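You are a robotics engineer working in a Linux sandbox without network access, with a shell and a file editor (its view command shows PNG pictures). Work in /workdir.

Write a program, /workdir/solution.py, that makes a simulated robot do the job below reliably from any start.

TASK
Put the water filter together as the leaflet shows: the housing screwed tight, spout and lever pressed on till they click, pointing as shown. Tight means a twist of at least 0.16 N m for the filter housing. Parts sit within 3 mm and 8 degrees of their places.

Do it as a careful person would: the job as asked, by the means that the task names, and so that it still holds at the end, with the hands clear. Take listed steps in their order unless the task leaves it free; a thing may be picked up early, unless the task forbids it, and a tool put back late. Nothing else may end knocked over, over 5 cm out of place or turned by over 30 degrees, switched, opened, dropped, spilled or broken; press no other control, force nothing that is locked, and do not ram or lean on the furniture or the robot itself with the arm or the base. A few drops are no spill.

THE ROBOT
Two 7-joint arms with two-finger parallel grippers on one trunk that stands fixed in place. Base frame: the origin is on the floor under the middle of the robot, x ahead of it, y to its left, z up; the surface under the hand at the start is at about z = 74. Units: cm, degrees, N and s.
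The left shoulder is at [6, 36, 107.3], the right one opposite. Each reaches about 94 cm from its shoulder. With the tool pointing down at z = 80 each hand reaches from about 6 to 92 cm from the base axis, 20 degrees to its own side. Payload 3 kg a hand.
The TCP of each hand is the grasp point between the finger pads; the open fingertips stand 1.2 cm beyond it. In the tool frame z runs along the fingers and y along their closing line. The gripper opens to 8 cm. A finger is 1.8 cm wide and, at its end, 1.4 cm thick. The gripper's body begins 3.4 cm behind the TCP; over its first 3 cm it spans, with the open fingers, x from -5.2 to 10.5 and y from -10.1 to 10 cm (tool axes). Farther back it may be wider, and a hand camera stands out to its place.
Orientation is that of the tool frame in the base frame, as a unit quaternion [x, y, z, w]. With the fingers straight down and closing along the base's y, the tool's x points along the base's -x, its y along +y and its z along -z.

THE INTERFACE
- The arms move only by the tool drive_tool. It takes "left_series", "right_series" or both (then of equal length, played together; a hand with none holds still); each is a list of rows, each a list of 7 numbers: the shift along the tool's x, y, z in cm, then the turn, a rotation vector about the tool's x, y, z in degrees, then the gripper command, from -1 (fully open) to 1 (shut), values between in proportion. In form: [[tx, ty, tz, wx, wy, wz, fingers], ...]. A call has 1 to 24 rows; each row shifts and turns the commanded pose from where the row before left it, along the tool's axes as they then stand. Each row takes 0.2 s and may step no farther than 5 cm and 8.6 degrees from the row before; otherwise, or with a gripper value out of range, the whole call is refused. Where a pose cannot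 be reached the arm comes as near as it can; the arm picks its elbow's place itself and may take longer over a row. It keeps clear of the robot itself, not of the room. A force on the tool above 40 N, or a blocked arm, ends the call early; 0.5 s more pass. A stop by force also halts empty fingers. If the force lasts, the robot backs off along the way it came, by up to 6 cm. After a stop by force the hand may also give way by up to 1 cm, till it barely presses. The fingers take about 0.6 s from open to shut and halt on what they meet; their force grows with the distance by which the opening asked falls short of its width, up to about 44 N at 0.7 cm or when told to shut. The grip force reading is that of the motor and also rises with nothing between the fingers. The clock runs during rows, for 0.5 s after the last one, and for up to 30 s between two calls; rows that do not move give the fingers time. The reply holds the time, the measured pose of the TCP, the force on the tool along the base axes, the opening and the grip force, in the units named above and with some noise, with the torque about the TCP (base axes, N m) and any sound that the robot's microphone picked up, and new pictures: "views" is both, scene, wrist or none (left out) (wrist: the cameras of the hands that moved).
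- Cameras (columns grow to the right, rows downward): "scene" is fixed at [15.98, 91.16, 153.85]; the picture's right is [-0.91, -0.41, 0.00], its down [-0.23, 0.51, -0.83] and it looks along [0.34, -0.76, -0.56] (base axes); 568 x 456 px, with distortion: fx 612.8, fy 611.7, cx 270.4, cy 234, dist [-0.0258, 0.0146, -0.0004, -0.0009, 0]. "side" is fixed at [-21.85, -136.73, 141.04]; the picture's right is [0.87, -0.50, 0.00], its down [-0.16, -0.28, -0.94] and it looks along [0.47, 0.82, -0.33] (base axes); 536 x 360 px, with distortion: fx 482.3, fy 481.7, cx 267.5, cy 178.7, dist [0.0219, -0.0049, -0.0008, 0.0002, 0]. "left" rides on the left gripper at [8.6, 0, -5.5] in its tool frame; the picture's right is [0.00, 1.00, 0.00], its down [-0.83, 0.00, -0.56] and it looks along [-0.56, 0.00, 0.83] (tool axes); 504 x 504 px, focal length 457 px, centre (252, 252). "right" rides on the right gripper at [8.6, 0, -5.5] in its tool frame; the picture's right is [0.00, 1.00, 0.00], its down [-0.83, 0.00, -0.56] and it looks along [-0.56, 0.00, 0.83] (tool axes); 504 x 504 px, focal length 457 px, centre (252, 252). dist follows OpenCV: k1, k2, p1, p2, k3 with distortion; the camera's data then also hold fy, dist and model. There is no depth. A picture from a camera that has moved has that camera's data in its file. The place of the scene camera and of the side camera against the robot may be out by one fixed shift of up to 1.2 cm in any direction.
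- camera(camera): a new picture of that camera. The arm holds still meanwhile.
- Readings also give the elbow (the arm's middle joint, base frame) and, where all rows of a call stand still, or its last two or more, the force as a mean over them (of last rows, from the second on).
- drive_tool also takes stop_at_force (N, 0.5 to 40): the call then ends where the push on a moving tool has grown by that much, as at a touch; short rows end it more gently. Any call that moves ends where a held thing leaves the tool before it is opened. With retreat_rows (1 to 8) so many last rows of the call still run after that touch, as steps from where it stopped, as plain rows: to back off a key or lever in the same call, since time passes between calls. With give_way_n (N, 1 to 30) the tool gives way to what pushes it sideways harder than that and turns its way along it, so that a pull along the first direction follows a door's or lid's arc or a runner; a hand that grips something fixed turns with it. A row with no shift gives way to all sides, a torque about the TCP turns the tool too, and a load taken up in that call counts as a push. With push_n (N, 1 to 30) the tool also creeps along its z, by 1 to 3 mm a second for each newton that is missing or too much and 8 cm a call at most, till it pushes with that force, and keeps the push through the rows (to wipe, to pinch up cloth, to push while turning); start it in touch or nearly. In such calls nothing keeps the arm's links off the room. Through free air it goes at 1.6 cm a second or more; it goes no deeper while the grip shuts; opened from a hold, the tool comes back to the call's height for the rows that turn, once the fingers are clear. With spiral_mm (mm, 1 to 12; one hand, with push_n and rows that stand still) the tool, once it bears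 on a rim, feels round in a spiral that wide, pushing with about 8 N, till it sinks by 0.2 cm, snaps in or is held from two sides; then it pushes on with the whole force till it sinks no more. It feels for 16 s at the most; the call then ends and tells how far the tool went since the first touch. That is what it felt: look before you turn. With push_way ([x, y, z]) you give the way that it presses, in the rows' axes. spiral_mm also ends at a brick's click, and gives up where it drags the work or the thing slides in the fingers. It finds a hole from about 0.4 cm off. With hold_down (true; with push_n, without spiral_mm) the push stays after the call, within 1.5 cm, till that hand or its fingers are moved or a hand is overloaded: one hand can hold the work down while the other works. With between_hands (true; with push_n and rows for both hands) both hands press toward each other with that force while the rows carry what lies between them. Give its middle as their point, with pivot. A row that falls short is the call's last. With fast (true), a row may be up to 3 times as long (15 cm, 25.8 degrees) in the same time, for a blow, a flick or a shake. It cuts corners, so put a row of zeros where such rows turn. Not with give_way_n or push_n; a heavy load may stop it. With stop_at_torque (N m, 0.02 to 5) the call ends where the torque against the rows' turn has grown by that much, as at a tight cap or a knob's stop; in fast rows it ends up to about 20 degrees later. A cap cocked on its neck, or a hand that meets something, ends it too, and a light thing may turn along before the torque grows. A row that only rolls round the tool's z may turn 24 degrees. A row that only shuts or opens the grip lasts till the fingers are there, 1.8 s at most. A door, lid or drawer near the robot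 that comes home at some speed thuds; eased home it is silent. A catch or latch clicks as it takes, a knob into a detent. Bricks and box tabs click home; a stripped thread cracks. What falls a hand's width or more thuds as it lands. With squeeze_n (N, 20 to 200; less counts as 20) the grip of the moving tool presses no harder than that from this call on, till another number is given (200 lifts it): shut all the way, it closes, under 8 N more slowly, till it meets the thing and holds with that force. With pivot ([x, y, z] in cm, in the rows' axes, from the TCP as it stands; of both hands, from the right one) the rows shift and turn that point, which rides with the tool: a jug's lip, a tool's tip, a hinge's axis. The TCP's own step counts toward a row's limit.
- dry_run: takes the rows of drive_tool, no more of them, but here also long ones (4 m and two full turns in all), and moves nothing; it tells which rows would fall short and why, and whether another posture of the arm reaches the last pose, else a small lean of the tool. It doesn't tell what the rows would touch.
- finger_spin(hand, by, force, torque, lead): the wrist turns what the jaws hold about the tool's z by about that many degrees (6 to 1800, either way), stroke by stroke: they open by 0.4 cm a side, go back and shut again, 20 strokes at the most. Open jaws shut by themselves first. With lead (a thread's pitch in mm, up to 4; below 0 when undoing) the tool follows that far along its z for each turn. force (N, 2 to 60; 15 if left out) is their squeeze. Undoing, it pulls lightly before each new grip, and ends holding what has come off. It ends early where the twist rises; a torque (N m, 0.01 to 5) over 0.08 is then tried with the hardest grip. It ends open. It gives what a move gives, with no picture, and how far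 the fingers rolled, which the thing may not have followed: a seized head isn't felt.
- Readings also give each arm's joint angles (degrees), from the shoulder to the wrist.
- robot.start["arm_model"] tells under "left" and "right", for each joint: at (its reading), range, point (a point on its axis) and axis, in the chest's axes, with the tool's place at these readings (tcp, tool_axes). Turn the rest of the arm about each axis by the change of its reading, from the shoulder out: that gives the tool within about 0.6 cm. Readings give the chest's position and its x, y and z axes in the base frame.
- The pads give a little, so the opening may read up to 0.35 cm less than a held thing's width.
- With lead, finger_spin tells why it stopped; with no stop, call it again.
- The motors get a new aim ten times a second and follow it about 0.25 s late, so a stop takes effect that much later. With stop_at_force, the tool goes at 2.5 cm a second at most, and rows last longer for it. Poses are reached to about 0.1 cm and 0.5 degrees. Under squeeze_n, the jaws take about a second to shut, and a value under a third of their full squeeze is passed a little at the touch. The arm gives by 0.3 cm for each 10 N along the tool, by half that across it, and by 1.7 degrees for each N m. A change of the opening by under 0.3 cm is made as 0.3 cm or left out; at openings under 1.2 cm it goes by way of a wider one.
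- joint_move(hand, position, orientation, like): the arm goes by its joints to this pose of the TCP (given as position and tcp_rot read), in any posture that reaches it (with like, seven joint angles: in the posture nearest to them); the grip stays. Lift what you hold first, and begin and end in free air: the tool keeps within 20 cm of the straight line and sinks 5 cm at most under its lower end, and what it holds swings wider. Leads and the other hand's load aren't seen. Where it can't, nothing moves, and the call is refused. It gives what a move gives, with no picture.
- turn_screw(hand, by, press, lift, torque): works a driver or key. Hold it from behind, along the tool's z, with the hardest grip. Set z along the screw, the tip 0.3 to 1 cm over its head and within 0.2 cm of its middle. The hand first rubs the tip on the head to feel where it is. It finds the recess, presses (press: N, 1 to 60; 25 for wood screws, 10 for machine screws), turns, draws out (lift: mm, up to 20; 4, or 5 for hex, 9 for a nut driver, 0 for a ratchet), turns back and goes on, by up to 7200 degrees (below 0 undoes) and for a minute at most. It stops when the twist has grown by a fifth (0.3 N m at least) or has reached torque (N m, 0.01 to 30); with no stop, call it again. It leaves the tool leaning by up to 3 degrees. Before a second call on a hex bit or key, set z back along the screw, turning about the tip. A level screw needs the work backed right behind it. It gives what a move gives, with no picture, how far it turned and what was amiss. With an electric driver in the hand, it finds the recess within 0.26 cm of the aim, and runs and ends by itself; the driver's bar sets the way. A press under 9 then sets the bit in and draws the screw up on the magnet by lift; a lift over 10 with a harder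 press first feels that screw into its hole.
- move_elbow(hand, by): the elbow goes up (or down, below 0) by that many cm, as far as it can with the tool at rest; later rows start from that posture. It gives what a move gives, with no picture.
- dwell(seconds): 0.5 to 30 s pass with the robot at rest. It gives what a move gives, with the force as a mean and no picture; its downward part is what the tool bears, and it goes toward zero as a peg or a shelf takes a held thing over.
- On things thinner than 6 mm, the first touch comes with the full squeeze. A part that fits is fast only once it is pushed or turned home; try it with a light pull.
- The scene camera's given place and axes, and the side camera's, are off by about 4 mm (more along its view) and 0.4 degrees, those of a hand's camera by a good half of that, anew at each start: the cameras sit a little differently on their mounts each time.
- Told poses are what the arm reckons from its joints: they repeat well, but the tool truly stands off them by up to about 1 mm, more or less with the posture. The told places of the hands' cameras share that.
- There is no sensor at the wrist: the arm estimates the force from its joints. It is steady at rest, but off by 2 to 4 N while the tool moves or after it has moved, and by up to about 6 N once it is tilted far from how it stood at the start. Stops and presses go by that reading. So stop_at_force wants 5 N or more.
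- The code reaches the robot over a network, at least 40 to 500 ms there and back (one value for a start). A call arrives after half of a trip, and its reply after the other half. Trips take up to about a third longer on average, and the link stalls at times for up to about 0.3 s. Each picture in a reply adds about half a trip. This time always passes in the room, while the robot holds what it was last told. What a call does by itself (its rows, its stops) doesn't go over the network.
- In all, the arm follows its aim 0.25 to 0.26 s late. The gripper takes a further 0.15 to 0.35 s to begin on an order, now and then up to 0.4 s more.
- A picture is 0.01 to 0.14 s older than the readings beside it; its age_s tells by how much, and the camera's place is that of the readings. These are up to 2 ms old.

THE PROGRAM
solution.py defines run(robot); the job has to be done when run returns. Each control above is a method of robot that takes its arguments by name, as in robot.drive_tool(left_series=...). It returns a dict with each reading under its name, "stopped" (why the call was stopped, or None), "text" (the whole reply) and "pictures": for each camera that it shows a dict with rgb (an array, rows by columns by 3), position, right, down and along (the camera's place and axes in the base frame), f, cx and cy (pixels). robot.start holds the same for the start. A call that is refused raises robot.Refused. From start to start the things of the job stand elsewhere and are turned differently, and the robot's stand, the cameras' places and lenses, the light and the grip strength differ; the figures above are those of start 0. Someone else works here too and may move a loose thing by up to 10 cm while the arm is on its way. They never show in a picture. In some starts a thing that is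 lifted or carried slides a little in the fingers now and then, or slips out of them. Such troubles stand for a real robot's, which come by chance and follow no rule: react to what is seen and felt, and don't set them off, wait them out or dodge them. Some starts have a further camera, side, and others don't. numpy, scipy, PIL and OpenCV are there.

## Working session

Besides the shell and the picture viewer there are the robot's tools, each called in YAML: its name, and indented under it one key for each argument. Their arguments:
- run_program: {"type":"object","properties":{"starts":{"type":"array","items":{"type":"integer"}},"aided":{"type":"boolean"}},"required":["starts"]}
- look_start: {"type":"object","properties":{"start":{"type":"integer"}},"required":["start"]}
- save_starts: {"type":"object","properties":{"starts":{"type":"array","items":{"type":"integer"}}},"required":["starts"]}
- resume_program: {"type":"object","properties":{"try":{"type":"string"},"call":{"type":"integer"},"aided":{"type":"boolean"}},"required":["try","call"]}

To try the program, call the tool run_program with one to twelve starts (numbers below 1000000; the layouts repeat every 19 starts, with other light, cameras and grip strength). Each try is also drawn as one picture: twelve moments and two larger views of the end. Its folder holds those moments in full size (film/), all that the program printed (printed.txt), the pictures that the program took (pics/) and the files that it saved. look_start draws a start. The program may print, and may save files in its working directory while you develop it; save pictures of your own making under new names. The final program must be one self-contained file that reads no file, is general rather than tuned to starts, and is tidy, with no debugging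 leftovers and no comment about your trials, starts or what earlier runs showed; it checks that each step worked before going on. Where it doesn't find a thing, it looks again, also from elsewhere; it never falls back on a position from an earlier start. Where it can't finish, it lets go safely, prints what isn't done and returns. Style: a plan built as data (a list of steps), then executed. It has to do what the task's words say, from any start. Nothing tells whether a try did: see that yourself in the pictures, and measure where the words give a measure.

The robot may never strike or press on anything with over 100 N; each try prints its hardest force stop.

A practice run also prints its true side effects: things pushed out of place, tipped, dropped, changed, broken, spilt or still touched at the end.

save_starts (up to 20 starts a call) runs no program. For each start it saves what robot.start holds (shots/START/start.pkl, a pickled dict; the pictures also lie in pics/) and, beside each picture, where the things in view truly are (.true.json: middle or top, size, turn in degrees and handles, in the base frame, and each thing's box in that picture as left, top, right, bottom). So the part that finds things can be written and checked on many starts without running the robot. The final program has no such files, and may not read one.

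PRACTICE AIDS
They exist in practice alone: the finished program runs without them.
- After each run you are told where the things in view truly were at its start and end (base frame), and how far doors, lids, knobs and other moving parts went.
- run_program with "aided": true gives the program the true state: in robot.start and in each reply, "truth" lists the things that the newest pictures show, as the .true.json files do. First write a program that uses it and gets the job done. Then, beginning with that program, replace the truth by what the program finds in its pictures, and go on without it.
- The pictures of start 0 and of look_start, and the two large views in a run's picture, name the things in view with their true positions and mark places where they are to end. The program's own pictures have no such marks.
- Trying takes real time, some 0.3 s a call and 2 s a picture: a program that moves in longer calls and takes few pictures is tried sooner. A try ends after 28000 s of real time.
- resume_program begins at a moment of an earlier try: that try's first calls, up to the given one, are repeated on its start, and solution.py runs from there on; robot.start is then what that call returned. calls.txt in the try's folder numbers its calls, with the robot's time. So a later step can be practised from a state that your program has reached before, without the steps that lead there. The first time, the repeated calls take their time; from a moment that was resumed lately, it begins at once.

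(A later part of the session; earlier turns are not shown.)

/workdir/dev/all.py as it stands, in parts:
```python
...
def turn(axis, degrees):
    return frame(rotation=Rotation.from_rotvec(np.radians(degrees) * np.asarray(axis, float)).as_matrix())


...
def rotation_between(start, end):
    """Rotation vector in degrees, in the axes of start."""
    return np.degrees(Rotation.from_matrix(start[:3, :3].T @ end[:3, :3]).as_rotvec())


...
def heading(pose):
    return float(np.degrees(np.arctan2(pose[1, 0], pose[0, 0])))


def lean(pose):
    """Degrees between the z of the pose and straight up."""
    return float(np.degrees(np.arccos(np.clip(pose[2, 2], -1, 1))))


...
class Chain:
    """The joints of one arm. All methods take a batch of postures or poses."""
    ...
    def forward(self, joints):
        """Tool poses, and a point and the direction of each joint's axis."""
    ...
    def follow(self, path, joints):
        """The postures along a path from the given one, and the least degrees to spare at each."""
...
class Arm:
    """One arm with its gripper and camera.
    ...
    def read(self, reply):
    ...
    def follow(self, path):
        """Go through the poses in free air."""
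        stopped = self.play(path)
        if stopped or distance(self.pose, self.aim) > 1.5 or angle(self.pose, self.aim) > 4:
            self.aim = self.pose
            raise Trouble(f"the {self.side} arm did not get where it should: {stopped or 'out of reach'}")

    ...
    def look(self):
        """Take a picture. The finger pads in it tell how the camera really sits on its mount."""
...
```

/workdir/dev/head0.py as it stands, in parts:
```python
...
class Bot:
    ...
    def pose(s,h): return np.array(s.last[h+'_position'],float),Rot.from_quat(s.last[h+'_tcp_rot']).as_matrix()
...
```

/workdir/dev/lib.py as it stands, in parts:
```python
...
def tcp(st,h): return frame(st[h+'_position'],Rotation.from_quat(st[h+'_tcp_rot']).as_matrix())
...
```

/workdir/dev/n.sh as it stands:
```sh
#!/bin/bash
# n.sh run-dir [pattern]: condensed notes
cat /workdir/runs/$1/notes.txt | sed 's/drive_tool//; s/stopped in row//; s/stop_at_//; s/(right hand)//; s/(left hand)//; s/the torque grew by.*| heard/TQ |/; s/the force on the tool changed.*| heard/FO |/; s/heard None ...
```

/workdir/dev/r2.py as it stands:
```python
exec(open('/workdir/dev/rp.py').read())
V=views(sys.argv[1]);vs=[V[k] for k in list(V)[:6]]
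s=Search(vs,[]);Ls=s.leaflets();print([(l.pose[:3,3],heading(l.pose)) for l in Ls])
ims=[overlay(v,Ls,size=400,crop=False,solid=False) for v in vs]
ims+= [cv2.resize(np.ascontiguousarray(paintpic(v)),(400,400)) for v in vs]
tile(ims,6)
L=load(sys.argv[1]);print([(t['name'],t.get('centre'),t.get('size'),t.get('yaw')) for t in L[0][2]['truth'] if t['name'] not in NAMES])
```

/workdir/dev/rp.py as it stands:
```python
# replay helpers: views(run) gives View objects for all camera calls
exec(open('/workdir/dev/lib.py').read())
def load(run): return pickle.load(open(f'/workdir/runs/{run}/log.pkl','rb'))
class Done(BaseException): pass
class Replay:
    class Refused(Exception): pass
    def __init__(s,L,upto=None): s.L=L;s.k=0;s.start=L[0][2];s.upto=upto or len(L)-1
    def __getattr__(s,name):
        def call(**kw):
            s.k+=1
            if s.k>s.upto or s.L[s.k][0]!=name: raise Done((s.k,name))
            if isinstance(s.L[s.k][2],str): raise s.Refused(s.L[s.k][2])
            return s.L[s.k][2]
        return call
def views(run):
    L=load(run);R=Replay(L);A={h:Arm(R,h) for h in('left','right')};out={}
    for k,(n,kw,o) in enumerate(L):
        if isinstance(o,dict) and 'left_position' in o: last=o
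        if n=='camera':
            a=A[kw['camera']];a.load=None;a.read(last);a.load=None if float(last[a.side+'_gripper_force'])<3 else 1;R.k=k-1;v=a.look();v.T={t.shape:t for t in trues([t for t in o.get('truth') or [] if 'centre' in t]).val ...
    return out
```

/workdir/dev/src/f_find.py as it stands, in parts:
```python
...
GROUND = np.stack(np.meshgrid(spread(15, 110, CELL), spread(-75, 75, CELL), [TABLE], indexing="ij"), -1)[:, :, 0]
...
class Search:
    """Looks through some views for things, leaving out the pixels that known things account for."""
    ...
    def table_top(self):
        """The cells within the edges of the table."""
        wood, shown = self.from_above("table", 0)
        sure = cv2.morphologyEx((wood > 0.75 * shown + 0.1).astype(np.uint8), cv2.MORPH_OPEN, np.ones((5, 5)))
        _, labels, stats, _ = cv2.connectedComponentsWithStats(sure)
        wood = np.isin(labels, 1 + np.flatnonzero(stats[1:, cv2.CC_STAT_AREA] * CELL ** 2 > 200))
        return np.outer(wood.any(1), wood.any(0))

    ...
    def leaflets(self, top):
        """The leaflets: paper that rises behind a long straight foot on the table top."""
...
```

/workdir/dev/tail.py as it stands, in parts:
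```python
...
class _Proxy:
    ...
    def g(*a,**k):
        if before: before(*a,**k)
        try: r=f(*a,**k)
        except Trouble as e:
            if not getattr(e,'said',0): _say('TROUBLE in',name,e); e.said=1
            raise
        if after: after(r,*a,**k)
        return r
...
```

```bash
cd /workdir/dev; for s in 62 67 68 69 70 71 72 73 74 75 76 77; do echo "== $s"; ./n.sh 027_start$s 'TROUBLE|MOVED|SLID|REFUSED' 170 | grep -v 'SLID housing \[[ -]0.[0-3].*w 3.8' | head -14; done
```

```text
== 62
 21   40.7   MOVED rubber seal [-3.5  1.5  0. ] to [57.7, 23.1, 74.6] tilt 0 dyaw 9.0 hand 6
 22   43.5   MOVED rubber seal [-5.2  2.2  0. ] to [52.5, 25.3, 74.6] tilt 0 dyaw 15.0 hand 9
 23   44.8 TROUBLE in take the fingers closed to 2.2 cm, not on the seal
195  351.3   SLID spout [-5.48  4.31  9.82] tilt 93 z 77.2 w 0.0
195  351.3 TROUBLE in seat a part slipped out of the left hand
196  352.6   MOVED filter spout [ 3.3 -1.1 -2.4] to [61.2, -20.9, 74.8] tilt 93 dyaw 7.0 hand 19
203  361.8 TROUBLE in put no arm can take the spout as it lies
203  361.8 TROUBLE in put no arm can take the spout as it lies
203  361.8 TROUBLE in put no arm can take the spout as it lies
203  361.8 TROUBLE in put no arm can take the spout as it lies
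203  361.8 TROUBLE in put no arm can take the spout as it lies
203  361.8 TROUBLE in put no arm can take the spout as it lies
== 67
121  212.7 TROUBLE in take the housing is not where it was
218  408.3   SLID lever [-0.3   0.09  0.06] tilt 3 z 79.5 w 2.39
223  421.6   SLID lever [ 0.33 -0.01 -0.14] tilt 13 z 78.1 w 2.4
223  421.6 TROUBLE in click the lever does not click
224  423.1   MOVED water filter base [-0.4  0.3  2.4] to [60.4, 4.4, 79.3] tilt 17 dyaw -2.0 hand 6
224  423.1   MOVED rubber seal [-0.5  0.3  1.5] to [63.4, 2.8, 78.7] tilt 18 dyaw -1.0 hand 9
224  423.1   MOVED carbon cartridge [ 0.2 -0.8  1.3] to [64.1, 1.7, 82.7] tilt 18 dyaw -2.0 hand 9
224  423.1   MOVED pleated sleeve [ 0.1 -0.7  1.3] to [64.0, 1.8, 82.1] tilt 17 dyaw -1.0 hand 9
224  423.1   MOVED cartridge stopper [ 0.7 -1.9  1.1] to [64.7, 0.6, 86.6] tilt 18 dyaw -2.0 hand 11
224  423.1   MOVED filter housing [ 0.4 -1.2  1.3] to [64.3, 1.3, 84.4] tilt 17 dyaw -2.0 hand 10
224  423.1   MOVED filter spout [ 0.8 -1.2  4.3] to [55.4, 7.3, 87.3] tilt 17 dyaw -2.0 hand 7
225  426.1   SLID lever [ 0.03  0.03 -0.26] tilt 1 z 82.3 w 2.4
226  426.1 TROUBLE in seat the base is not where it was
227  428.6   MOVED water filter base [-1.2  1.  -2.2] to [58.5, 5.1, 76.9] tilt 0 dyaw -5.0 hand 11
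== 68
== 69
 20   44.8   MOVED rubber seal [2.9 0.6 0. ] to [49.7, 13.7, 74.6] tilt 1 dyaw 3.0 hand 6
 21   47.9   MOVED rubber seal [3.2 0.5 0. ] to [52.9, 14.2, 74.6] tilt 0 dyaw 1.0 hand 6
 22   49.4 TROUBLE in take the fingers closed to 2.2 cm, not on the seal
 47   97.2   SLID seal [ 0.11 -0.06 -0.26] tilt 14 z 79.6 w 2.54
 47   97.2 TROUBLE in seat the seal does not go down to its seat
 56  115.3 TROUBLE in seat the seal does not go down to its seat
 57  116.8 TROUBLE in put there is no place to take a new grip on the seal
 58  118.8 TROUBLE in put there is no place to take a new grip on the seal
 59  120.9 TROUBLE in put there is no place to take a new grip on the seal
 60  123.1 TROUBLE in put there is no place to take a new grip on the seal
== 70
177  312.8 TROUBLE in take the spout is not where it was
== 71
 18   40.8   MOVED rubber seal [ 4.4 -7.4  0. ] to [41.1, -12.2, 74.6] tilt 0 dyaw 4.0 hand 12
 19   40.8 TROUBLE in take the seal is not where it was
200  390.4 REFUSED joint_move it found no way there; nothing moved
200  390.4 TROUBLE in survey the left arm did not get where it should: it found no way there; nothing moved
219  421.2 REFUSED joint_move it found no way there; nothing moved
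219  421.2 TROUBLE in survey the left arm did not get where it should: it found no way there; nothing moved
238  452.8 REFUSED joint_move it found no way there; nothing moved
238  452.8 TROUBLE in survey the left arm did not get where it should: it found no way there; nothing moved
257  483.9 REFUSED joint_move it found no way there; nothing moved
257  483.9 TROUBLE in survey the left arm did not get where it should: it found no way there; nothing moved
276  514.6 REFUSED joint_move it found no way there; nothing moved
276  514.6 TROUBLE in survey the left arm did not get where it should: it found no way there; nothing moved
295  545.9 REFUSED joint_move it found no way there; nothing moved
295  545.9 TROUBLE in survey the left arm did not get where it should: it found no way there; nothing moved
== 72
 26   55.1   SLID seal [-0.05 -0.    0.25] tilt 0 z 82.2 w 2.35
123  225.3 TROUBLE in take the housing is not where it was
== 73
 33   56.6 TROUBLE in seat the seal does not go down to its seat
 34   58.3   MOVED water filter base [ 0.1 -1.3  2.5] to [58.7, 6.5, 79.4] tilt 21 dyaw 3.0 hand 5
 35   59.7   MOVED water filter base [ 0.1  0.  -2.5] to [58.8, 6.5, 76.9] tilt 0 dyaw 0.0 hand 7
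 36   59.7 TROUBLE in seat the base is not where it was
119  190.2   MOVED filter housing [-4.6 -4.4  0. ] to [63.2, -15.1, 77.6] tilt 90 dyaw -54.0 hand 10
121  191.3 TROUBLE in take the housing is not where it was
128  200.7 TROUBLE in put no arm can take the housing as it lies
128  200.7 TROUBLE in put no arm can take the housing as it lies
128  200.7 TROUBLE in put no arm can take the housing as it lies
128  200.7 TROUBLE in put no arm can take the housing as it lies
128  200.7 TROUBLE in put no arm can take the housing as it lies
128  200.7 TROUBLE in put no arm can take the housing as it lies
== 74
179  399.9   SLID spout [-0.13  0.16 -0.77] tilt 2 z 83.1 w 0.91
== 75
 33   75.8   SLID seal [ 0.12  0.08 -0.27] tilt 1 z 78.5 w 2.52
 36   79.2 TROUBLE in check_seat the base is not where it was
110  206.7   MOVED filter housing [3.3 4.  0. ] to [43.6, 12.6, 77.6] tilt 90 dyaw -65.0 hand 9
111  208.0   MOVED filter housing [2.9 1.5 0. ] to [46.5, 14.1, 77.6] tilt 90 dyaw -147.0 hand 10
112  208.0 TROUBLE in take the housing is not where it was
205  411.8   SLID spout [-0.13  0.27 -0.2 ] tilt 2 z 83.4 w 0.87
== 76
 15   17.3 TROUBLE in put no arm can take the seal as it lies
 15   17.3 TROUBLE in put no arm can take the seal as it lies
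 15   17.3 TROUBLE in put no arm can take the seal as it lies
 15   17.3 TROUBLE in put no arm can take the seal as it lies
 15   17.3 TROUBLE in put no arm can take the seal as it lies
 15   17.3 TROUBLE in put no arm can take the seal as it lies
 15   17.3 TROUBLE in put no arm can take the seal as it lies
== 77
 30   56.4   SLID seal [-0.04 -0.01  0.25] tilt 0 z 80.9 w 2.34
138  252.5 TROUBLE in tighten the left arm did not get where it should: out of reach
148  271.7 TROUBLE in tighten the left arm did not get where it should: out of reach
158  291.1 TROUBLE in tighten the left arm did not get where it should: out of reach
168  310.7 TROUBLE in tighten the left arm did not get where it should: out of reach
173  315.9 TROUBLE in tighten the left arm did not get where it should: out of reach
183  334.4 TROUBLE in tighten the left arm did not get where it should: out of reach
193  352.9 TROUBLE in tighten the left arm did not get where it should: out of reachcat: /workdir/runs/027_start68/notes.txt: No such file or directory
```

```bash
cd /workdir/dev && ls ../runs/027_start68 | head; sed -n 130,160p ../runs/027_start68/calls.txt | cut -c1-200; ./n.sh 027_start77 . 220 | sed -n '/TIGHTEN/,$p' | head -14; du -sh ../runs; df -h /workdir | tail -1
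cat > r6.py <<'E'
exec(open('/workdir/dev/rp.py').read())
L=load(sys.argv[1])
for k in range(int(sys.argv[2]),int(sys.argv[3])):
    n,kw,o=L[k];h='left' if 'left_series' in kw or 'left' in(kw.get('hand'),kw.get('camera')) else 'right'
    if n=='camera' or isinstance(o,str): print(k,n,h);continue
    r=np.array(kw.get(h+'_series',[[0]*7]));print(k,n[:5],h[0],len(r),r[:,:6].sum(0).round(1),round(r[-1,6],2),{a:b for a,b in kw.items() if 'series' not in a and a not in('like','position','orientation','hand','push_way')},o[h+'_position'],'l',round(180-lean(tcp(o,h)),1),'J',o[h+'_joint angles'] if len(sys.argv)>4 else '','F',o[h+'_contact_force'],'w',o[h+'_width'],str(o.get('stopped') or '')[:60],o.get('heard') or '')
E
python r6.py 027_start77 128 142 j
```

```text
calls.txt
film
film.png
pics
printed.txt
solution.py
130 257.0 s camera
131 258.6 s drive_tool
132 261.7 s drive_tool
133 263.8 s drive_tool
134 265.3 s drive_tool
135 265.7 s camera
136 270.4 s drive_tool
137 270.9 s camera
138 273.2 s drive_tool
139 278.5 s drive_tool
140 278.9 s camera
141 281.0 s drive_tool
142 281.4 s camera
143 283.4 s drive_tool
144 286.0 s drive_tool
145 287.5 s drive_tool
146 289.4 s drive_tool
147 289.8 s camera
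148 291.6 s drive_tool
149 295.0 s drive_tool
150 296.2 s drive_tool
151 297.3 s drive_tool
152 298.8 s drive_tool
153 300.8 s drive_tool
154 309.3 s joint_move
155 310.6 s drive_tool
156 311.7 s drive_tool
157 312.1 s camera
158 313.7 s drive_tool
159 315.1 s drive_tool
160 316.2 s drive_tool
135  245.8 TIGHTEN
138  252.5 TROUBLE in tighten the left arm did not get where it should: out of reach
140  254.9 TIGHTEN
145  265.1   note base [53.49  4.93 76.9 ] h-115.1 l0.0 ERR [-0.11 -0.07 -0.  ] Y -115.0 tilt 0 sup 0.44 score 1.00
148  271.7 TROUBLE in tighten the left arm did not get where it should: out of reach
150  274.2 TIGHTEN
155  283.9   note base [53.47  4.91 76.9 ] h-115.2 l0.0 ERR [-0.13 -0.09 -0.  ] Y -115.0 tilt 0 sup 0.45 score 1.00
158  291.1 TROUBLE in tighten the left arm did not get where it should: out of reach
160  293.5 TIGHTEN
165  303.3   note base [53.49  4.93 76.9 ] h-115.2 l0.0 ERR [-0.11 -0.07 -0.  ] Y -115.0 tilt 0 sup 0.45 score 1.00
168  310.7 TROUBLE in tighten the left arm did not get where it should: out of reach
170  313.0 TIGHTEN
173  315.9 TROUBLE in tighten the left arm did not get where it should: out of reach
175  318.3 TIGHTEN
1.8G	../runs
/dev/vda        252G  3.4G   78G   5% /
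128 drive l 1 [ 0.1 -0.   0.5 -0.2 -0.2  0. ] 1.0 {} [54.08, 8.27, 100.49] l 0.4 J [29.4, 5.5, 0.7, 121.9, -0.7, 52.7, 35.2] F [0.6, 0.8, 0.6] w 3.82  
129 drive l 22 [ 0.  -0.   9.6 -0.  -0.   0. ] 1.0 {'stop_at_force': 6} [54.15, 8.37, 90.94] l 0.4 J [32.1, 14.4, -2.2, 125.9, 0.2, 39.8, 34.6] F [0.8, 0.6, -0.2] w 3.82  
130 camera left
131 drive l 1 [ 0.  -0.   0.1  0.3 -0.1 -0. ] 1.0 {} [54.14, 8.37, 90.92] l 0.6 J [31.9, 14.1, -2.1, 126.4, 0.6, 38.9, 34.2] F [0.5, 0.2, -0.6] w 3.82  
132 drive l 7 [ 0. -0.  1.  0. -0. -0.] 1.0 {'stop_at_force': 6} [54.13, 8.4, 89.94] l 0.5 J [31.9, 15.2, -2.0, 126.5, 0.6, 37.7, 34.2] F [0.7, 0.5, -0.2] w 3.82  
133 drive l 1 [0. 0. 0. 0. 0. 0.] -0.4 {} [54.14, 8.4, 89.94] l 0.5 J [31.9, 15.2, -2.0, 126.5, 0.6, 37.7, 34.2] F [0.8, 0.5, -0.1] w 5.62  
134 drive l 5 [-0.  0. -7.  0.  0.  0.] -0.4 {} [54.16, 8.36, 96.92] l 0.5 J [31.7, 8.1, -1.9, 124.4, 0.1, 47.0, 34.5] F [0.0, 1.7, -1.9] w 5.62  
135 camera left
136 drive l 2 [ 0.1  0.   6.3 -0.2  0.5 -0. ] -0.4 {} [54.08, 8.37, 90.53] l 0.1 J [31.4, 14.7, -1.5, 126.1, 0.7, 39.1, 34.1] F [0.4, -0.8, 1.0] w 5.62  
137 drive l 11 [   0.     0.     0.     0.    -0.  -231.1] -0.4 {} [54.04, 8.4, 90.55] l 0.3 J [103.8, 87.1, -93.7, 119.4, 85.3, 91.9, 118.7] F [-1.6, -0.6, 0.1] w 5.62  
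138 drive l 1 [-0.  -0.   0.5  0.  -0.   0. ] -0.4 {} [54.02, 8.38, 90.03] l 0.3 J [103.8, 87.2, -93.1, 119.4, 85.7, 91.5, 118.7] F [0.3, 0.1, 1.7] w 5.62  
139 drive l 1 [0. 0. 0. 0. 0. 0.] -0.4 {} [54.02, 8.38, 90.03] l 0.3 J [103.8, 87.2, -93.1, 119.5, 85.7, 91.4, 118.7] F [0.3, 0.1, 1.7] w 5.62  
140 drive l 3 [-0. -0. -4.  0.  0.  0.] -0.4 {} [53.98, 8.36, 94.07] l 0.3 J [103.4, 87.2, -98.1, 118.6, 83.3, 95.8, 118.7] F [0.1, 1.0, -1.7] w 5.62  
141 drive l 5 [ -0.1  -0.  -16.2   0.    0.    0. ] -0.4 {} [53.94, 8.49, 110.3] l 0.4 J [96.0, 84.3, -116.3, 107.5, 75.3, 113.0, 118.5] F [1.1, -0.3, -0.9] w 5.62  
```

```bash
cd /workdir/dev && python - <<'E'
exec(open('/workdir/dev/rp.py').read())
L=load('027_start77');print(L[0][2]['arm_model']['left']['range'],L[0][2]['arm_model']['right']['range'])
print(L[137][2]['text'][:1500]);print(L[138][2]['text'][:600])
print(L[136][2]['time_s'],L[137][2]['time_s'])
for r in('62','67','70','71','72','74','75'):
    L=load('027_start'+r);out=[]
    for k,(n,kw,o) in enumerate(L):
        if n!='drive_tool': continue
        h='left' if 'left_series' in kw else 'right';R=np.array(kw[h+'_series'])
        if np.abs(R[:,:5]).max()<1e-3 and R[:,5].sum()<-20 and 'push_n' not in kw: out.append((round(R[:,5].sum()),np.round(o[h+'_joint angles']).astype(int).tolist(),round(o['time_s']-L[k-1][2].get('time_s',0),1)))
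    print(r,h,out[:3])
E
sed -n 160,215p ../runs/027_start68/calls.txt | awk '{printf "%s:%s:%s ", $1,$2,substr($4,1,3)}'
```

```text
[[-164.0, 164.0], [-99.0, 99.0], [-164.0, 164.0], [6.0, 174.0], [-164.0, 164.0], [-33.0, 179.0], [-209.0, 119.0]] [[-164.0, 164.0], [-99.0, 99.0], [-164.0, 164.0], [6.0, 174.0], [-164.0, 164.0], [-33.0, 179.0], [-209.0, 119.0]]
time_s: 251.5
left_position: [54.04, 8.4, 90.55]
left_tcp_rot: [0.922, -0.388, -0.002, -0.002]
left_contact_force: [-1.6, -0.6, 0.1]
left_wrist_torque: [0.14, -0.25, -0.01]
left_width: 5.62
left_gripper_force: 0.0
left_joint angles: [103.8, 87.1, -93.7, 119.4, 85.3, 91.9, 118.7]
left_elbow: [6.51, 3.39, 109.4]
left hand out of reach, approached as far as the arm can: row 7 (row 7: joint 7 at its end (1 is at the shoulder); short by 0.0 cm and 17.0 degrees)
right_position: [37.99, -51.99, 108.0]
right_tcp_rot: [-0.001, 1.0, -0.001, 0.001]
right_contact_force: [-1.1, -0.4, -0.3]
right_wrist_torque: [-0.1, -0.06, 0.11]
right_width: 5.62
right_gripper_force: 0.0
right_joint angles: [-35.3, -35.1, 8.0, 150.5, 5.0, 64.3, -31.0]
right_elbow: [-2.69, -28.4, 137.8]
left joints allow a turn about the tool's z of: [330.0, 0.0]
chest position: [0.0, 0.0, 107.3]
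chest axes: [[1.0, 0.0, 0.0], [0.0, 1.0, 0.0], [0.0, 0.0, 1.0]]
time_s: 252.5
left_position: [54.02, 8.38, 90.03]
left_tcp_rot: [0.922, -0.388, -0.002, -0.002]
left_contact_force: [0.3, 0.1, 1.7]
left_wrist_torque: [0.04, -0.01, 0.05]
left_width: 5.62
left_gripper_force: 0.1
left_joint angles: [103.8, 87.2, -93.1, 119.4, 85.7, 91.5, 118.7]
left_elbow: [6.5, 3.4, 109.31]
right_position: [37.98, -51.99, 108.0]
right_tcp_rot: [-0.001, 1.0, -0.001, 0.001]
right_contact_force: [-1.1, -0.4, -0.3]
right_wrist_torque: [-0.11, -0.06, 0.11]
right_width: 5.62
right_gripper_force: 0.0
right_joint angles: [-35.3, -35.1, 8.0, 150.5, 5.0, 64.3, -31.0]
right_elbow: [-2.69
247.5 251.5
62 left [(-220, [2, 23, 35, 118, -19, 44, -185], 2.6), (-302, [2, 23, 34, 118, -19, 43, -180], 3.4), (-302, [2, 24, 34, 119, -19, 43, -180], 3.6)]
67 right [(-142, [2, 44, 40, 90, -32, 58, -186], 2.1), (-302, [2, 43, 39, 91, -31, 57, -174], 3.5), (-300, [2, 44, 40, 90, -32, 58, -174], 3.6)]
70 left [(-283, [-19, 38, 58, 112, -41, 53, -175], 3.1), (-301, [-16, 35, 53, 112, -37, 51, -175], 3.5), (-301, [-12, 33, 49, 113, -33, 49, -176], 3.3)]
71 right [(-289, [-29, 34, 65, 124, -42, 49, -175], 3.5), (-302, [-24, 28, 59, 125, -34, 45, -178], 3.6), (-303, [-18, 25, 52, 125, -29, 44, -180], 3.5)]
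72 left [(-243, [-4, 46, 43, 89, -35, 59, -179], 3.2), (-300, [-2, 45, 41, 90, -33, 58, -174], 3.6), (-300, [-2, 45, 40, 90, -33, 58, -174], 3.6)]
74 left [(-278, [-33, 34, 63, 121, -41, 50, -176], 3.6), (-302, [-27, 29, 56, 122, -34, 46, -177], 3.7), (-302, [-22, 26, 50, 122, -29, 44, -179], 3.7)]
75 right [(-53, [22, 16, 7, 124, -3, 40, -195], 1.4), (-303, [19, 16, 10, 125, -4, 39, -184], 3.6), (-303, [16, 16, 13, 125, -6, 39, -184], 3.5)]
160:316.2:dri 161:318.3:dri 162:322.6:dri 163:324.5:dri 164:326.4:dri 165:328.3:dri 166:330.2:dri 167:332.1:dri 168:334.1:dri 169:336.0:dri 170:337.9:dri 171:339.8:dri 172:341.7:dri 173:343.6:dri 174:345.6:dri 175:347.5:dri 176:349.4:dri 177:351.3:dri 178:353.2:dri 179:355.1:dri 180:357.1:dri 181:359.0:dri 182:360.9:dri 183:362.8:dri 184:364.7:dri 185:366.6:dri 186:368.6:dri 187:370.5:dri 188:372.4:dri 189:374.3:dri 190:376.2:dri 191:378.1:dri 192:380.0:dri 193:381.9:dri 194:383.9:dri 195:385.8:dri 196:387.7:dri 197:389.6:dri 198:391.5:dri 199:393.4:dri 200:395.4:dri 201:397.3:dri 202:399.2:dri 203:401.1:dri 204:403.0:dri 205:404.9:dri 206:406.8:dri 207:408.8:dri 208:410.7:dri 209:412.6:dri 210:414.5:dri 211:416.4:dri 212:418.4:dri 213:420.3:dri 214:422.2:dri 215:424.1:dri 
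```

```bash
cd /workdir/dev && python - <<'E'
exec(open('/workdir/dev/rp.py').read())
L=load('027_start77');a,b=tcp(L[136][2],'left'),tcp(L[137][2],'left');print(rotation_between(a,b),np.array(L[137][1]['left_series']).round(1)[:3])
print([l for l in L[136][2]['text'].split('\n') if 'allow' in l])
for k in range(140,175):
    n,kw,o=L[k]
    if n!='camera': print(k,n,np.array(kw.get('left_series',[[0]*7]))[:,5].sum().round(),o['left_joint angles'],[l[:150] for l in o['text'].split('\n') if 'reach' in l or 'allow' in l and 'left' in l])
ch=Arm(Replay(L),'left').chain
path=[a@turn(Z,-d) for d in range(0,232,21)]
print(ch.follow(path,L[136][2]['left_joint angles'])[0].round())
E
```

```text
[  -0.33    -0.43  -129.654] [[  0.    0.    0.   -0.   -0.  -21.   -0.4]
 [  0.    0.    0.   -0.   -0.  -21.   -0.4]
 [  0.    0.    0.   -0.   -0.  -21.   -0.4]]
["left joints allow a turn about the tool's z of: [280.0, -90.0]"]
140 drive_tool 0.0 [103.4, 87.2, -98.1, 118.6, 83.3, 95.8, 118.7] ["left joints allow a turn about the tool's z of: [330.0, 0.0]"]
141 drive_tool 0.0 [96.0, 84.3, -116.3, 107.5, 75.3, 113.0, 118.5] ["left joints allow a turn about the tool's z of: [360.0, 0.0]"]
142 joint_move 0 [31.7, 0.1, -1.8, 113.7, 0.0, 66.2, 79.6] []
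143 drive_tool 0.0 [31.1, 8.3, -1.2, 123.9, 0.4, 47.8, 79.3] ["left joints allow a turn about the tool's z of: [290.0, -40.0]"]
144 drive_tool 0.0 [31.1, 8.3, -1.2, 123.9, 0.3, 47.8, 79.3] ["left joints allow a turn about the tool's z of: [290.0, -40.0]"]
146 drive_tool 0.0 [30.9, 14.6, -1.0, 126.1, 0.6, 39.3, 79.2] ["left joints allow a turn about the tool's z of: [320.0, -40.0]"]
147 drive_tool -276.0 [103.7, 91.8, -95.7, 119.6, 88.8, 95.8, 118.5] ['left hand out of reach, approached as far as the arm can: row 5 (row 5: joint 7 at its end (1 is at the shoulder); short by 0.0 cm and 21.0 degrees)', "left joints allow a turn about the tool's z of: [320.0, 0.0]"]
148 drive_tool 0.0 [103.7, 91.9, -95.2, 119.7, 89.1, 95.4, 118.5] ["left joints allow a turn about the tool's z of: [320.0, 0.0]"]
149 drive_tool 0.0 [103.7, 91.9, -95.2, 119.7, 89.1, 95.4, 118.5] ["left joints allow a turn about the tool's z of: [320.0, 0.0]"]
150 drive_tool 0.0 [103.2, 89.0, -98.9, 118.9, 84.9, 97.2, 118.4] ["left joints allow a turn about the tool's z of: [330.0, 0.0]"]
151 drive_tool 0.0 [95.2, 85.9, -117.3, 107.4, 77.1, 114.4, 118.5] ["left joints allow a turn about the tool's z of: [360.0, 0.0]"]
152 joint_move 0 [30.5, 0.1, -0.5, 113.8, -0.1, 66.1, 79.6] []
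153 drive_tool -0.0 [30.0, 8.2, 0.0, 123.9, -0.1, 48.0, 79.7] ["left joints allow a turn about the tool's z of: [290.0, -40.0]"]
154 drive_tool 0.0 [30.0, 8.1, 0.0, 123.9, -0.1, 48.0, 79.7] ["left joints allow a turn about the tool's z of: [290.0, -40.0]"]
156 drive_tool -0.0 [29.8, 14.3, 0.1, 126.4, -0.1, 39.2, 79.7] ["left joints allow a turn about the tool's z of: [330.0, -40.0]"]
157 drive_tool -277.0 [104.0, 89.9, -94.9, 119.6, 87.5, 94.4, 119.0] ['left hand out of reach, approached as far as the arm can: row 5 (row 5: joint 7 at its end (1 is at the shoulder); short by 0.2 cm and 22.0 degrees)', "left joints allow a turn about the tool's z of: [330.0, 0.0]"]
158 drive_tool -0.0 [103.9, 89.9, -94.3, 119.7, 87.7, 93.9, 119.0] ["left joints allow a turn about the tool's z of: [330.0, 0.0]"]
159 drive_tool 0.0 [103.9, 89.9, -94.3, 119.7, 87.7, 93.9, 119.0] ["left joints allow a turn about the tool's z of: [330.0, 0.0]"]
160 drive_tool 0.0 [103.4, 88.7, -98.8, 118.8, 84.5, 97.3, 119.0] ["left joints allow a turn about the tool's z of: [330.0, 0.0]"]
161 drive_tool 0.0 [98.3, 86.3, -112.7, 111.3, 77.8, 109.7, 119.0] ["left joints allow a turn about the tool's z of: [360.0, 0.0]"]
162 joint_move 0 [25.7, 1.8, 4.2, 117.6, 0.1, 60.7, 79.3] []
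163 drive_tool -0.0 [25.7, 8.2, 4.5, 124.1, -1.4, 47.6, 80.6] ["left joints allow a turn about the tool's z of: [290.0, -40.0]"]
164 drive_tool 0.0 [25.7, 8.2, 4.5, 124.1, -1.4, 47.6, 80.6] ["left joints allow a turn about the tool's z of: [290.0, -40.0]"]
166 drive_tool -0.0 [22.4, 14.8, 7.6, 126.0, -2.6, 39.5, 81.2] ["left joints allow a turn about the tool's z of: [320.0, -40.0]"]
167 drive_tool -278.0 [102.7, 98.7, -99.0, 119.6, 93.7, 102.3, 118.6] ['left hand out of reach, approached as far as the arm can: row 5 (row 5: joint 2, 7 at its end (1 is at the shoulder); short by 0.2 cm and 22.0 degrees', "left joints allow a turn about the tool's z of: [320.0, 0.0]"]
168 drive_tool -0.0 [103.1, 97.3, -97.8, 119.7, 93.0, 100.5, 118.6] ["left joints allow a turn about the tool's z of: [320.0, 0.0]"]
169 drive_tool 0.0 [103.1, 97.3, -97.8, 119.7, 93.0, 100.6, 118.6] ["left joints allow a turn about the tool's z of: [320.0, 0.0]"]
170 drive_tool 0.0 [103.4, 87.8, -98.6, 118.8, 84.4, 96.7, 118.6] ["left joints allow a turn about the tool's z of: [330.0, 0.0]"]
171 drive_tool -0.0 [103.7, 88.1, -94.1, 119.5, 86.2, 92.7, 118.5] ["left joints allow a turn about the tool's z of: [330.0, 0.0]"]
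172 drive_tool -315.0 [103.8, 88.1, -94.1, 119.5, 86.3, 92.6, 118.5] ['left hand out of reach, approached as far as the arm can: row 1 (row 1: joint 7 at its end (1 is at the shoulder); short by 0.0 cm and 21.0 degrees)', "left joints allow a turn about the tool's z of: [330.0, 0.0]"]
173 drive_tool 0.0 [103.9, 87.1, -93.1, 119.6, 86.0, 91.2, 118.6] ["left joints allow a turn about the tool's z of: [330.0, 0.0]"]
174 drive_tool 0.0 [103.9, 87.1, -93.1, 119.6, 86.0, 91.2, 118.6] ["left joints allow a turn about the tool's z of: [330.0, 0.0]"]
[[ 31.  15.  -1. 126.   1.  39.  34.]
 [ 34.  15.  -4. 126.   2.  39.  54.]
 [ 37.  15.  -7. 126.   3.  39.  75.]
 [ 39.  15.  -9. 126.   4.  39.  95.]
 [ 42.  15. -12. 126.   5.  39. 115.]
 [ 49.  16. -19. 126.   8.  39. 119.]
 [ 59.  17. -30. 126.  13.  40. 119.]
 [ 71.  20. -42. 126.  20.  41. 119.]
 [ 85.  25. -56. 125.  31.  44. 119.]
 [ 96.  37. -69. 123.  46.  51. 119.]
 [102.  50. -77. 122.  59.  60. 119.]
 [104.  61. -83. 121.  68.  69. 119.]]
```

```bash
cd /workdir/dev && python - <<'E'
exec(open('/workdir/dev/rp.py').read())
import collections
for r in('62','77','76'):
    s=load('027_start'+r)[0][2];m=s['arm_model']['left'];print(r,m['at'],np.array(m['axis']).round(2).tolist(),m['tool_axes'],m['range'][6])
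C=collections.Counter()
for s in range(39):
    st=pickle.load(open(f'/workdir/shots/{s}/start.pkl','rb'))
    out=[]
    for h in('left','right'):
        m=st['arm_model'][h];ch=Chain(m,np.eye(4));t,p,a=ch.forward(np.array([ch.EASY]));out.append((tuple(np.round(a[0][np.arange(7),np.abs(a[0]).argmax(1)]).astype(int).tolist()),str(np.array(m['range']).astype(int).tolist()),round(heading(t[0]))))
    C[tuple(out)]+=1
for k,v in C.items(): print(v,k)
E
```

```text
62 [7.72, -1.21, 3.93, 116.51, 0.11, 64.7, 11.65] [[0.0, 0.0, -1.0], [0.13, 0.99, 0.0], [0.02, -0.0, -1.0], [0.2, 0.98, 0.0], [-0.89, 0.18, 0.43], [0.2, 0.98, -0.0], [0.0, 0.0, 1.0]] [[-1.0, -0.0009, 0.0001], [-0.0009, 1.0, -0.0002], [-0.0001, -0.0002, -1.0]] [-209.0, 119.0]
77 [11.97, 9.96, 7.09, 108.87, -1.41, 61.3, 19.54] [[0.0, 0.0, -1.0], [0.21, 0.98, 0.0], [-0.17, 0.04, -0.98], [0.32, 0.95, -0.02], [-0.83, 0.29, 0.48], [0.34, 0.94, 0.0], [0.0, -0.0, 1.0]] [[-1.0, 0.0016, 0.0008], [0.0016, 1.0, 0.0004], [-0.0008, 0.0004, -1.0]] [-209.0, 119.0]
76 [13.12, 16.63, 6.45, 95.76, -2.05, 67.73, 20.06] [[0.0, 0.0, -1.0], [0.23, 0.97, 0.0], [-0.28, 0.06, -0.96], [0.33, 0.94, -0.03], [-0.87, 0.32, 0.38], [0.34, 0.94, 0.0], [-0.0, -0.0, 1.0]] [[-1.0, 0.0005, -0.0001], [0.0005, 1.0, 0.0009], [0.0001, 0.0009, -1.0]] [-209.0, 119.0]
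39 (((-1, 1, -1, 1, -1, 1, 1), '[[-164, 164], [-99, 99], [-164, 164], [6, 174], [-164, 164], [-33, 179], [-209, 119]]', 127), ((1, 1, 1, 1, 1, 1, -1), '[[-164, 164], [-99, 99], [-164, 164], [6, 174], [-164, 164], [-33, 179], [-209, 119]]', -127))
```

```bash
cd /workdir/dev && cat > r7.py <<'E'
exec(open('/workdir/dev/rp.py').read())
for d in sorted(glob.glob('/workdir/runs/02[1-9]_*'))+sorted(glob.glob('/workdir/runs/03*_*')):
    r=os.path.basename(d)
    if not os.path.exists(d+'/log.pkl') or r[:3] not in sys.argv[1:]: continue
    L=load(r)[:16];R=Replay(L);A={h:Arm(R,h) for h in('left','right')};vs=[];LF={}
    for k,(n,kw,o) in enumerate(L):
        if n=='camera':
            R.k=k-1;vs.append(A[kw['camera']].look())
        if isinstance(o,dict): LF.update({tuple(t['centre']):t['yaw'] for t in o.get('truth') or [] if t['name']=='leaflet'})
    S=Search(vs,[]);top=S.table_top();lf=S.leaflets(top);g=GROUND[top]
    print(r,g.min(0)[:2],g.max(0)[:2],[(l.pose[:2,3].tolist(),round(heading(l.pose))) for l in lf],[((round(float(c[0]-9.6*np.cos(np.radians(y+90))),1),round(float(c[1]-9.6*np.sin(np.radians(y+90))),1)),y+90) for c,y in LF.items()])
E
python r7.py 027; sed -i 's/s.leaflets()/s.leaflets(s.table_top())/' r2.py; python r2.py 027_start76
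```

```text
027_start62 [ 29.  -65.5] [97.5 32.5] [([67.0, -8.5], -6), ([70.0, -65.5], 0)] [((67.2, -8.5), -5.0)]
027_start67 [ 33.5 -65. ] [98.5 33. ] [([75.5, -5.5], -2), ([75.5, -65.0], 0)] [((75.2, -5.2), -3.0)]
027_start69 [ 29. -65.] [98. 33.] [([72.0, -7.5], 6), ([70.0, -65.0], 0)] [((72.5, -7.8), 6.0)]
027_start70 [ 28.5 -65. ] [98.  37.5] [([72.5, 2.5], 1), ([70.5, -60.0], 0)] [((72.8, 2.9), -1.0)]
027_start71 [ 26.5 -64. ] [93. 23.] [([66.5, -6.5], 6), ([96.0, -52.0], 9)] [((66.0, -6.5), 7.0)]
027_start72 [ 33.5 -65. ] [99.  38.5] [([79.5, 6.5], -10), ([75.0, -60.5], 0)] [((79.5, 6.7), -8.0)]
027_start73 [ 33.5 -62. ] [91.5 37.5] [([78.0, 10.0], -2), ([75.0, -60.0], -1)] []
027_start74 [ 29. -61.] [98. 23.] [([70.5, -4.5], -2)] [((70.5, -4.5), 0.0)]
027_start75 [ 28.5 -64.5] [98. 33.] [([74.0, 8.0], -1), ([70.0, -65.5], 0)] []
027_start76 [ 34.  -64.5] [98.5 28. ] [([79.5, -5.0], -6), ([73.5, -69.0], -9)] [((79.2, -4.9), -7.0)]
027_start77 [ 26. -64.] [92.5 33. ] [([67.0, -8.5], 0), ([93.5, 34.0], 0), ([65.0, -65.5], 0)] [((67.1, -8.6), 2.0)]
[(array([79.5, -5. , 74. ]), -6.000000000000001), (array([ 73.5, -69. ,  74. ]), -9.0)]
[('divider', [46.5, -47.9, 77.0], [4.5, 0.3, 4.1], -180.0), ('upper tier', [62.5, -45.0, 75.6], [16.6, 5.2, 3.2], -180.0), ('divider rack', [46.5, -50.0, 75.1], [7.4, 6.8, 2.2], -90.0), ('divider', [46.5, -52.1, 77.0], [4.5, 0.3, 4.1], -180.0), ('leaflet', [88.7, -6.1, 87.3], [42.0, 19.3, 26.5], -97.0), ('sesame brittle packet', [53.5, 36.8, 75.3], [10.5, 4.8, 2.6], -2.0)]
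```

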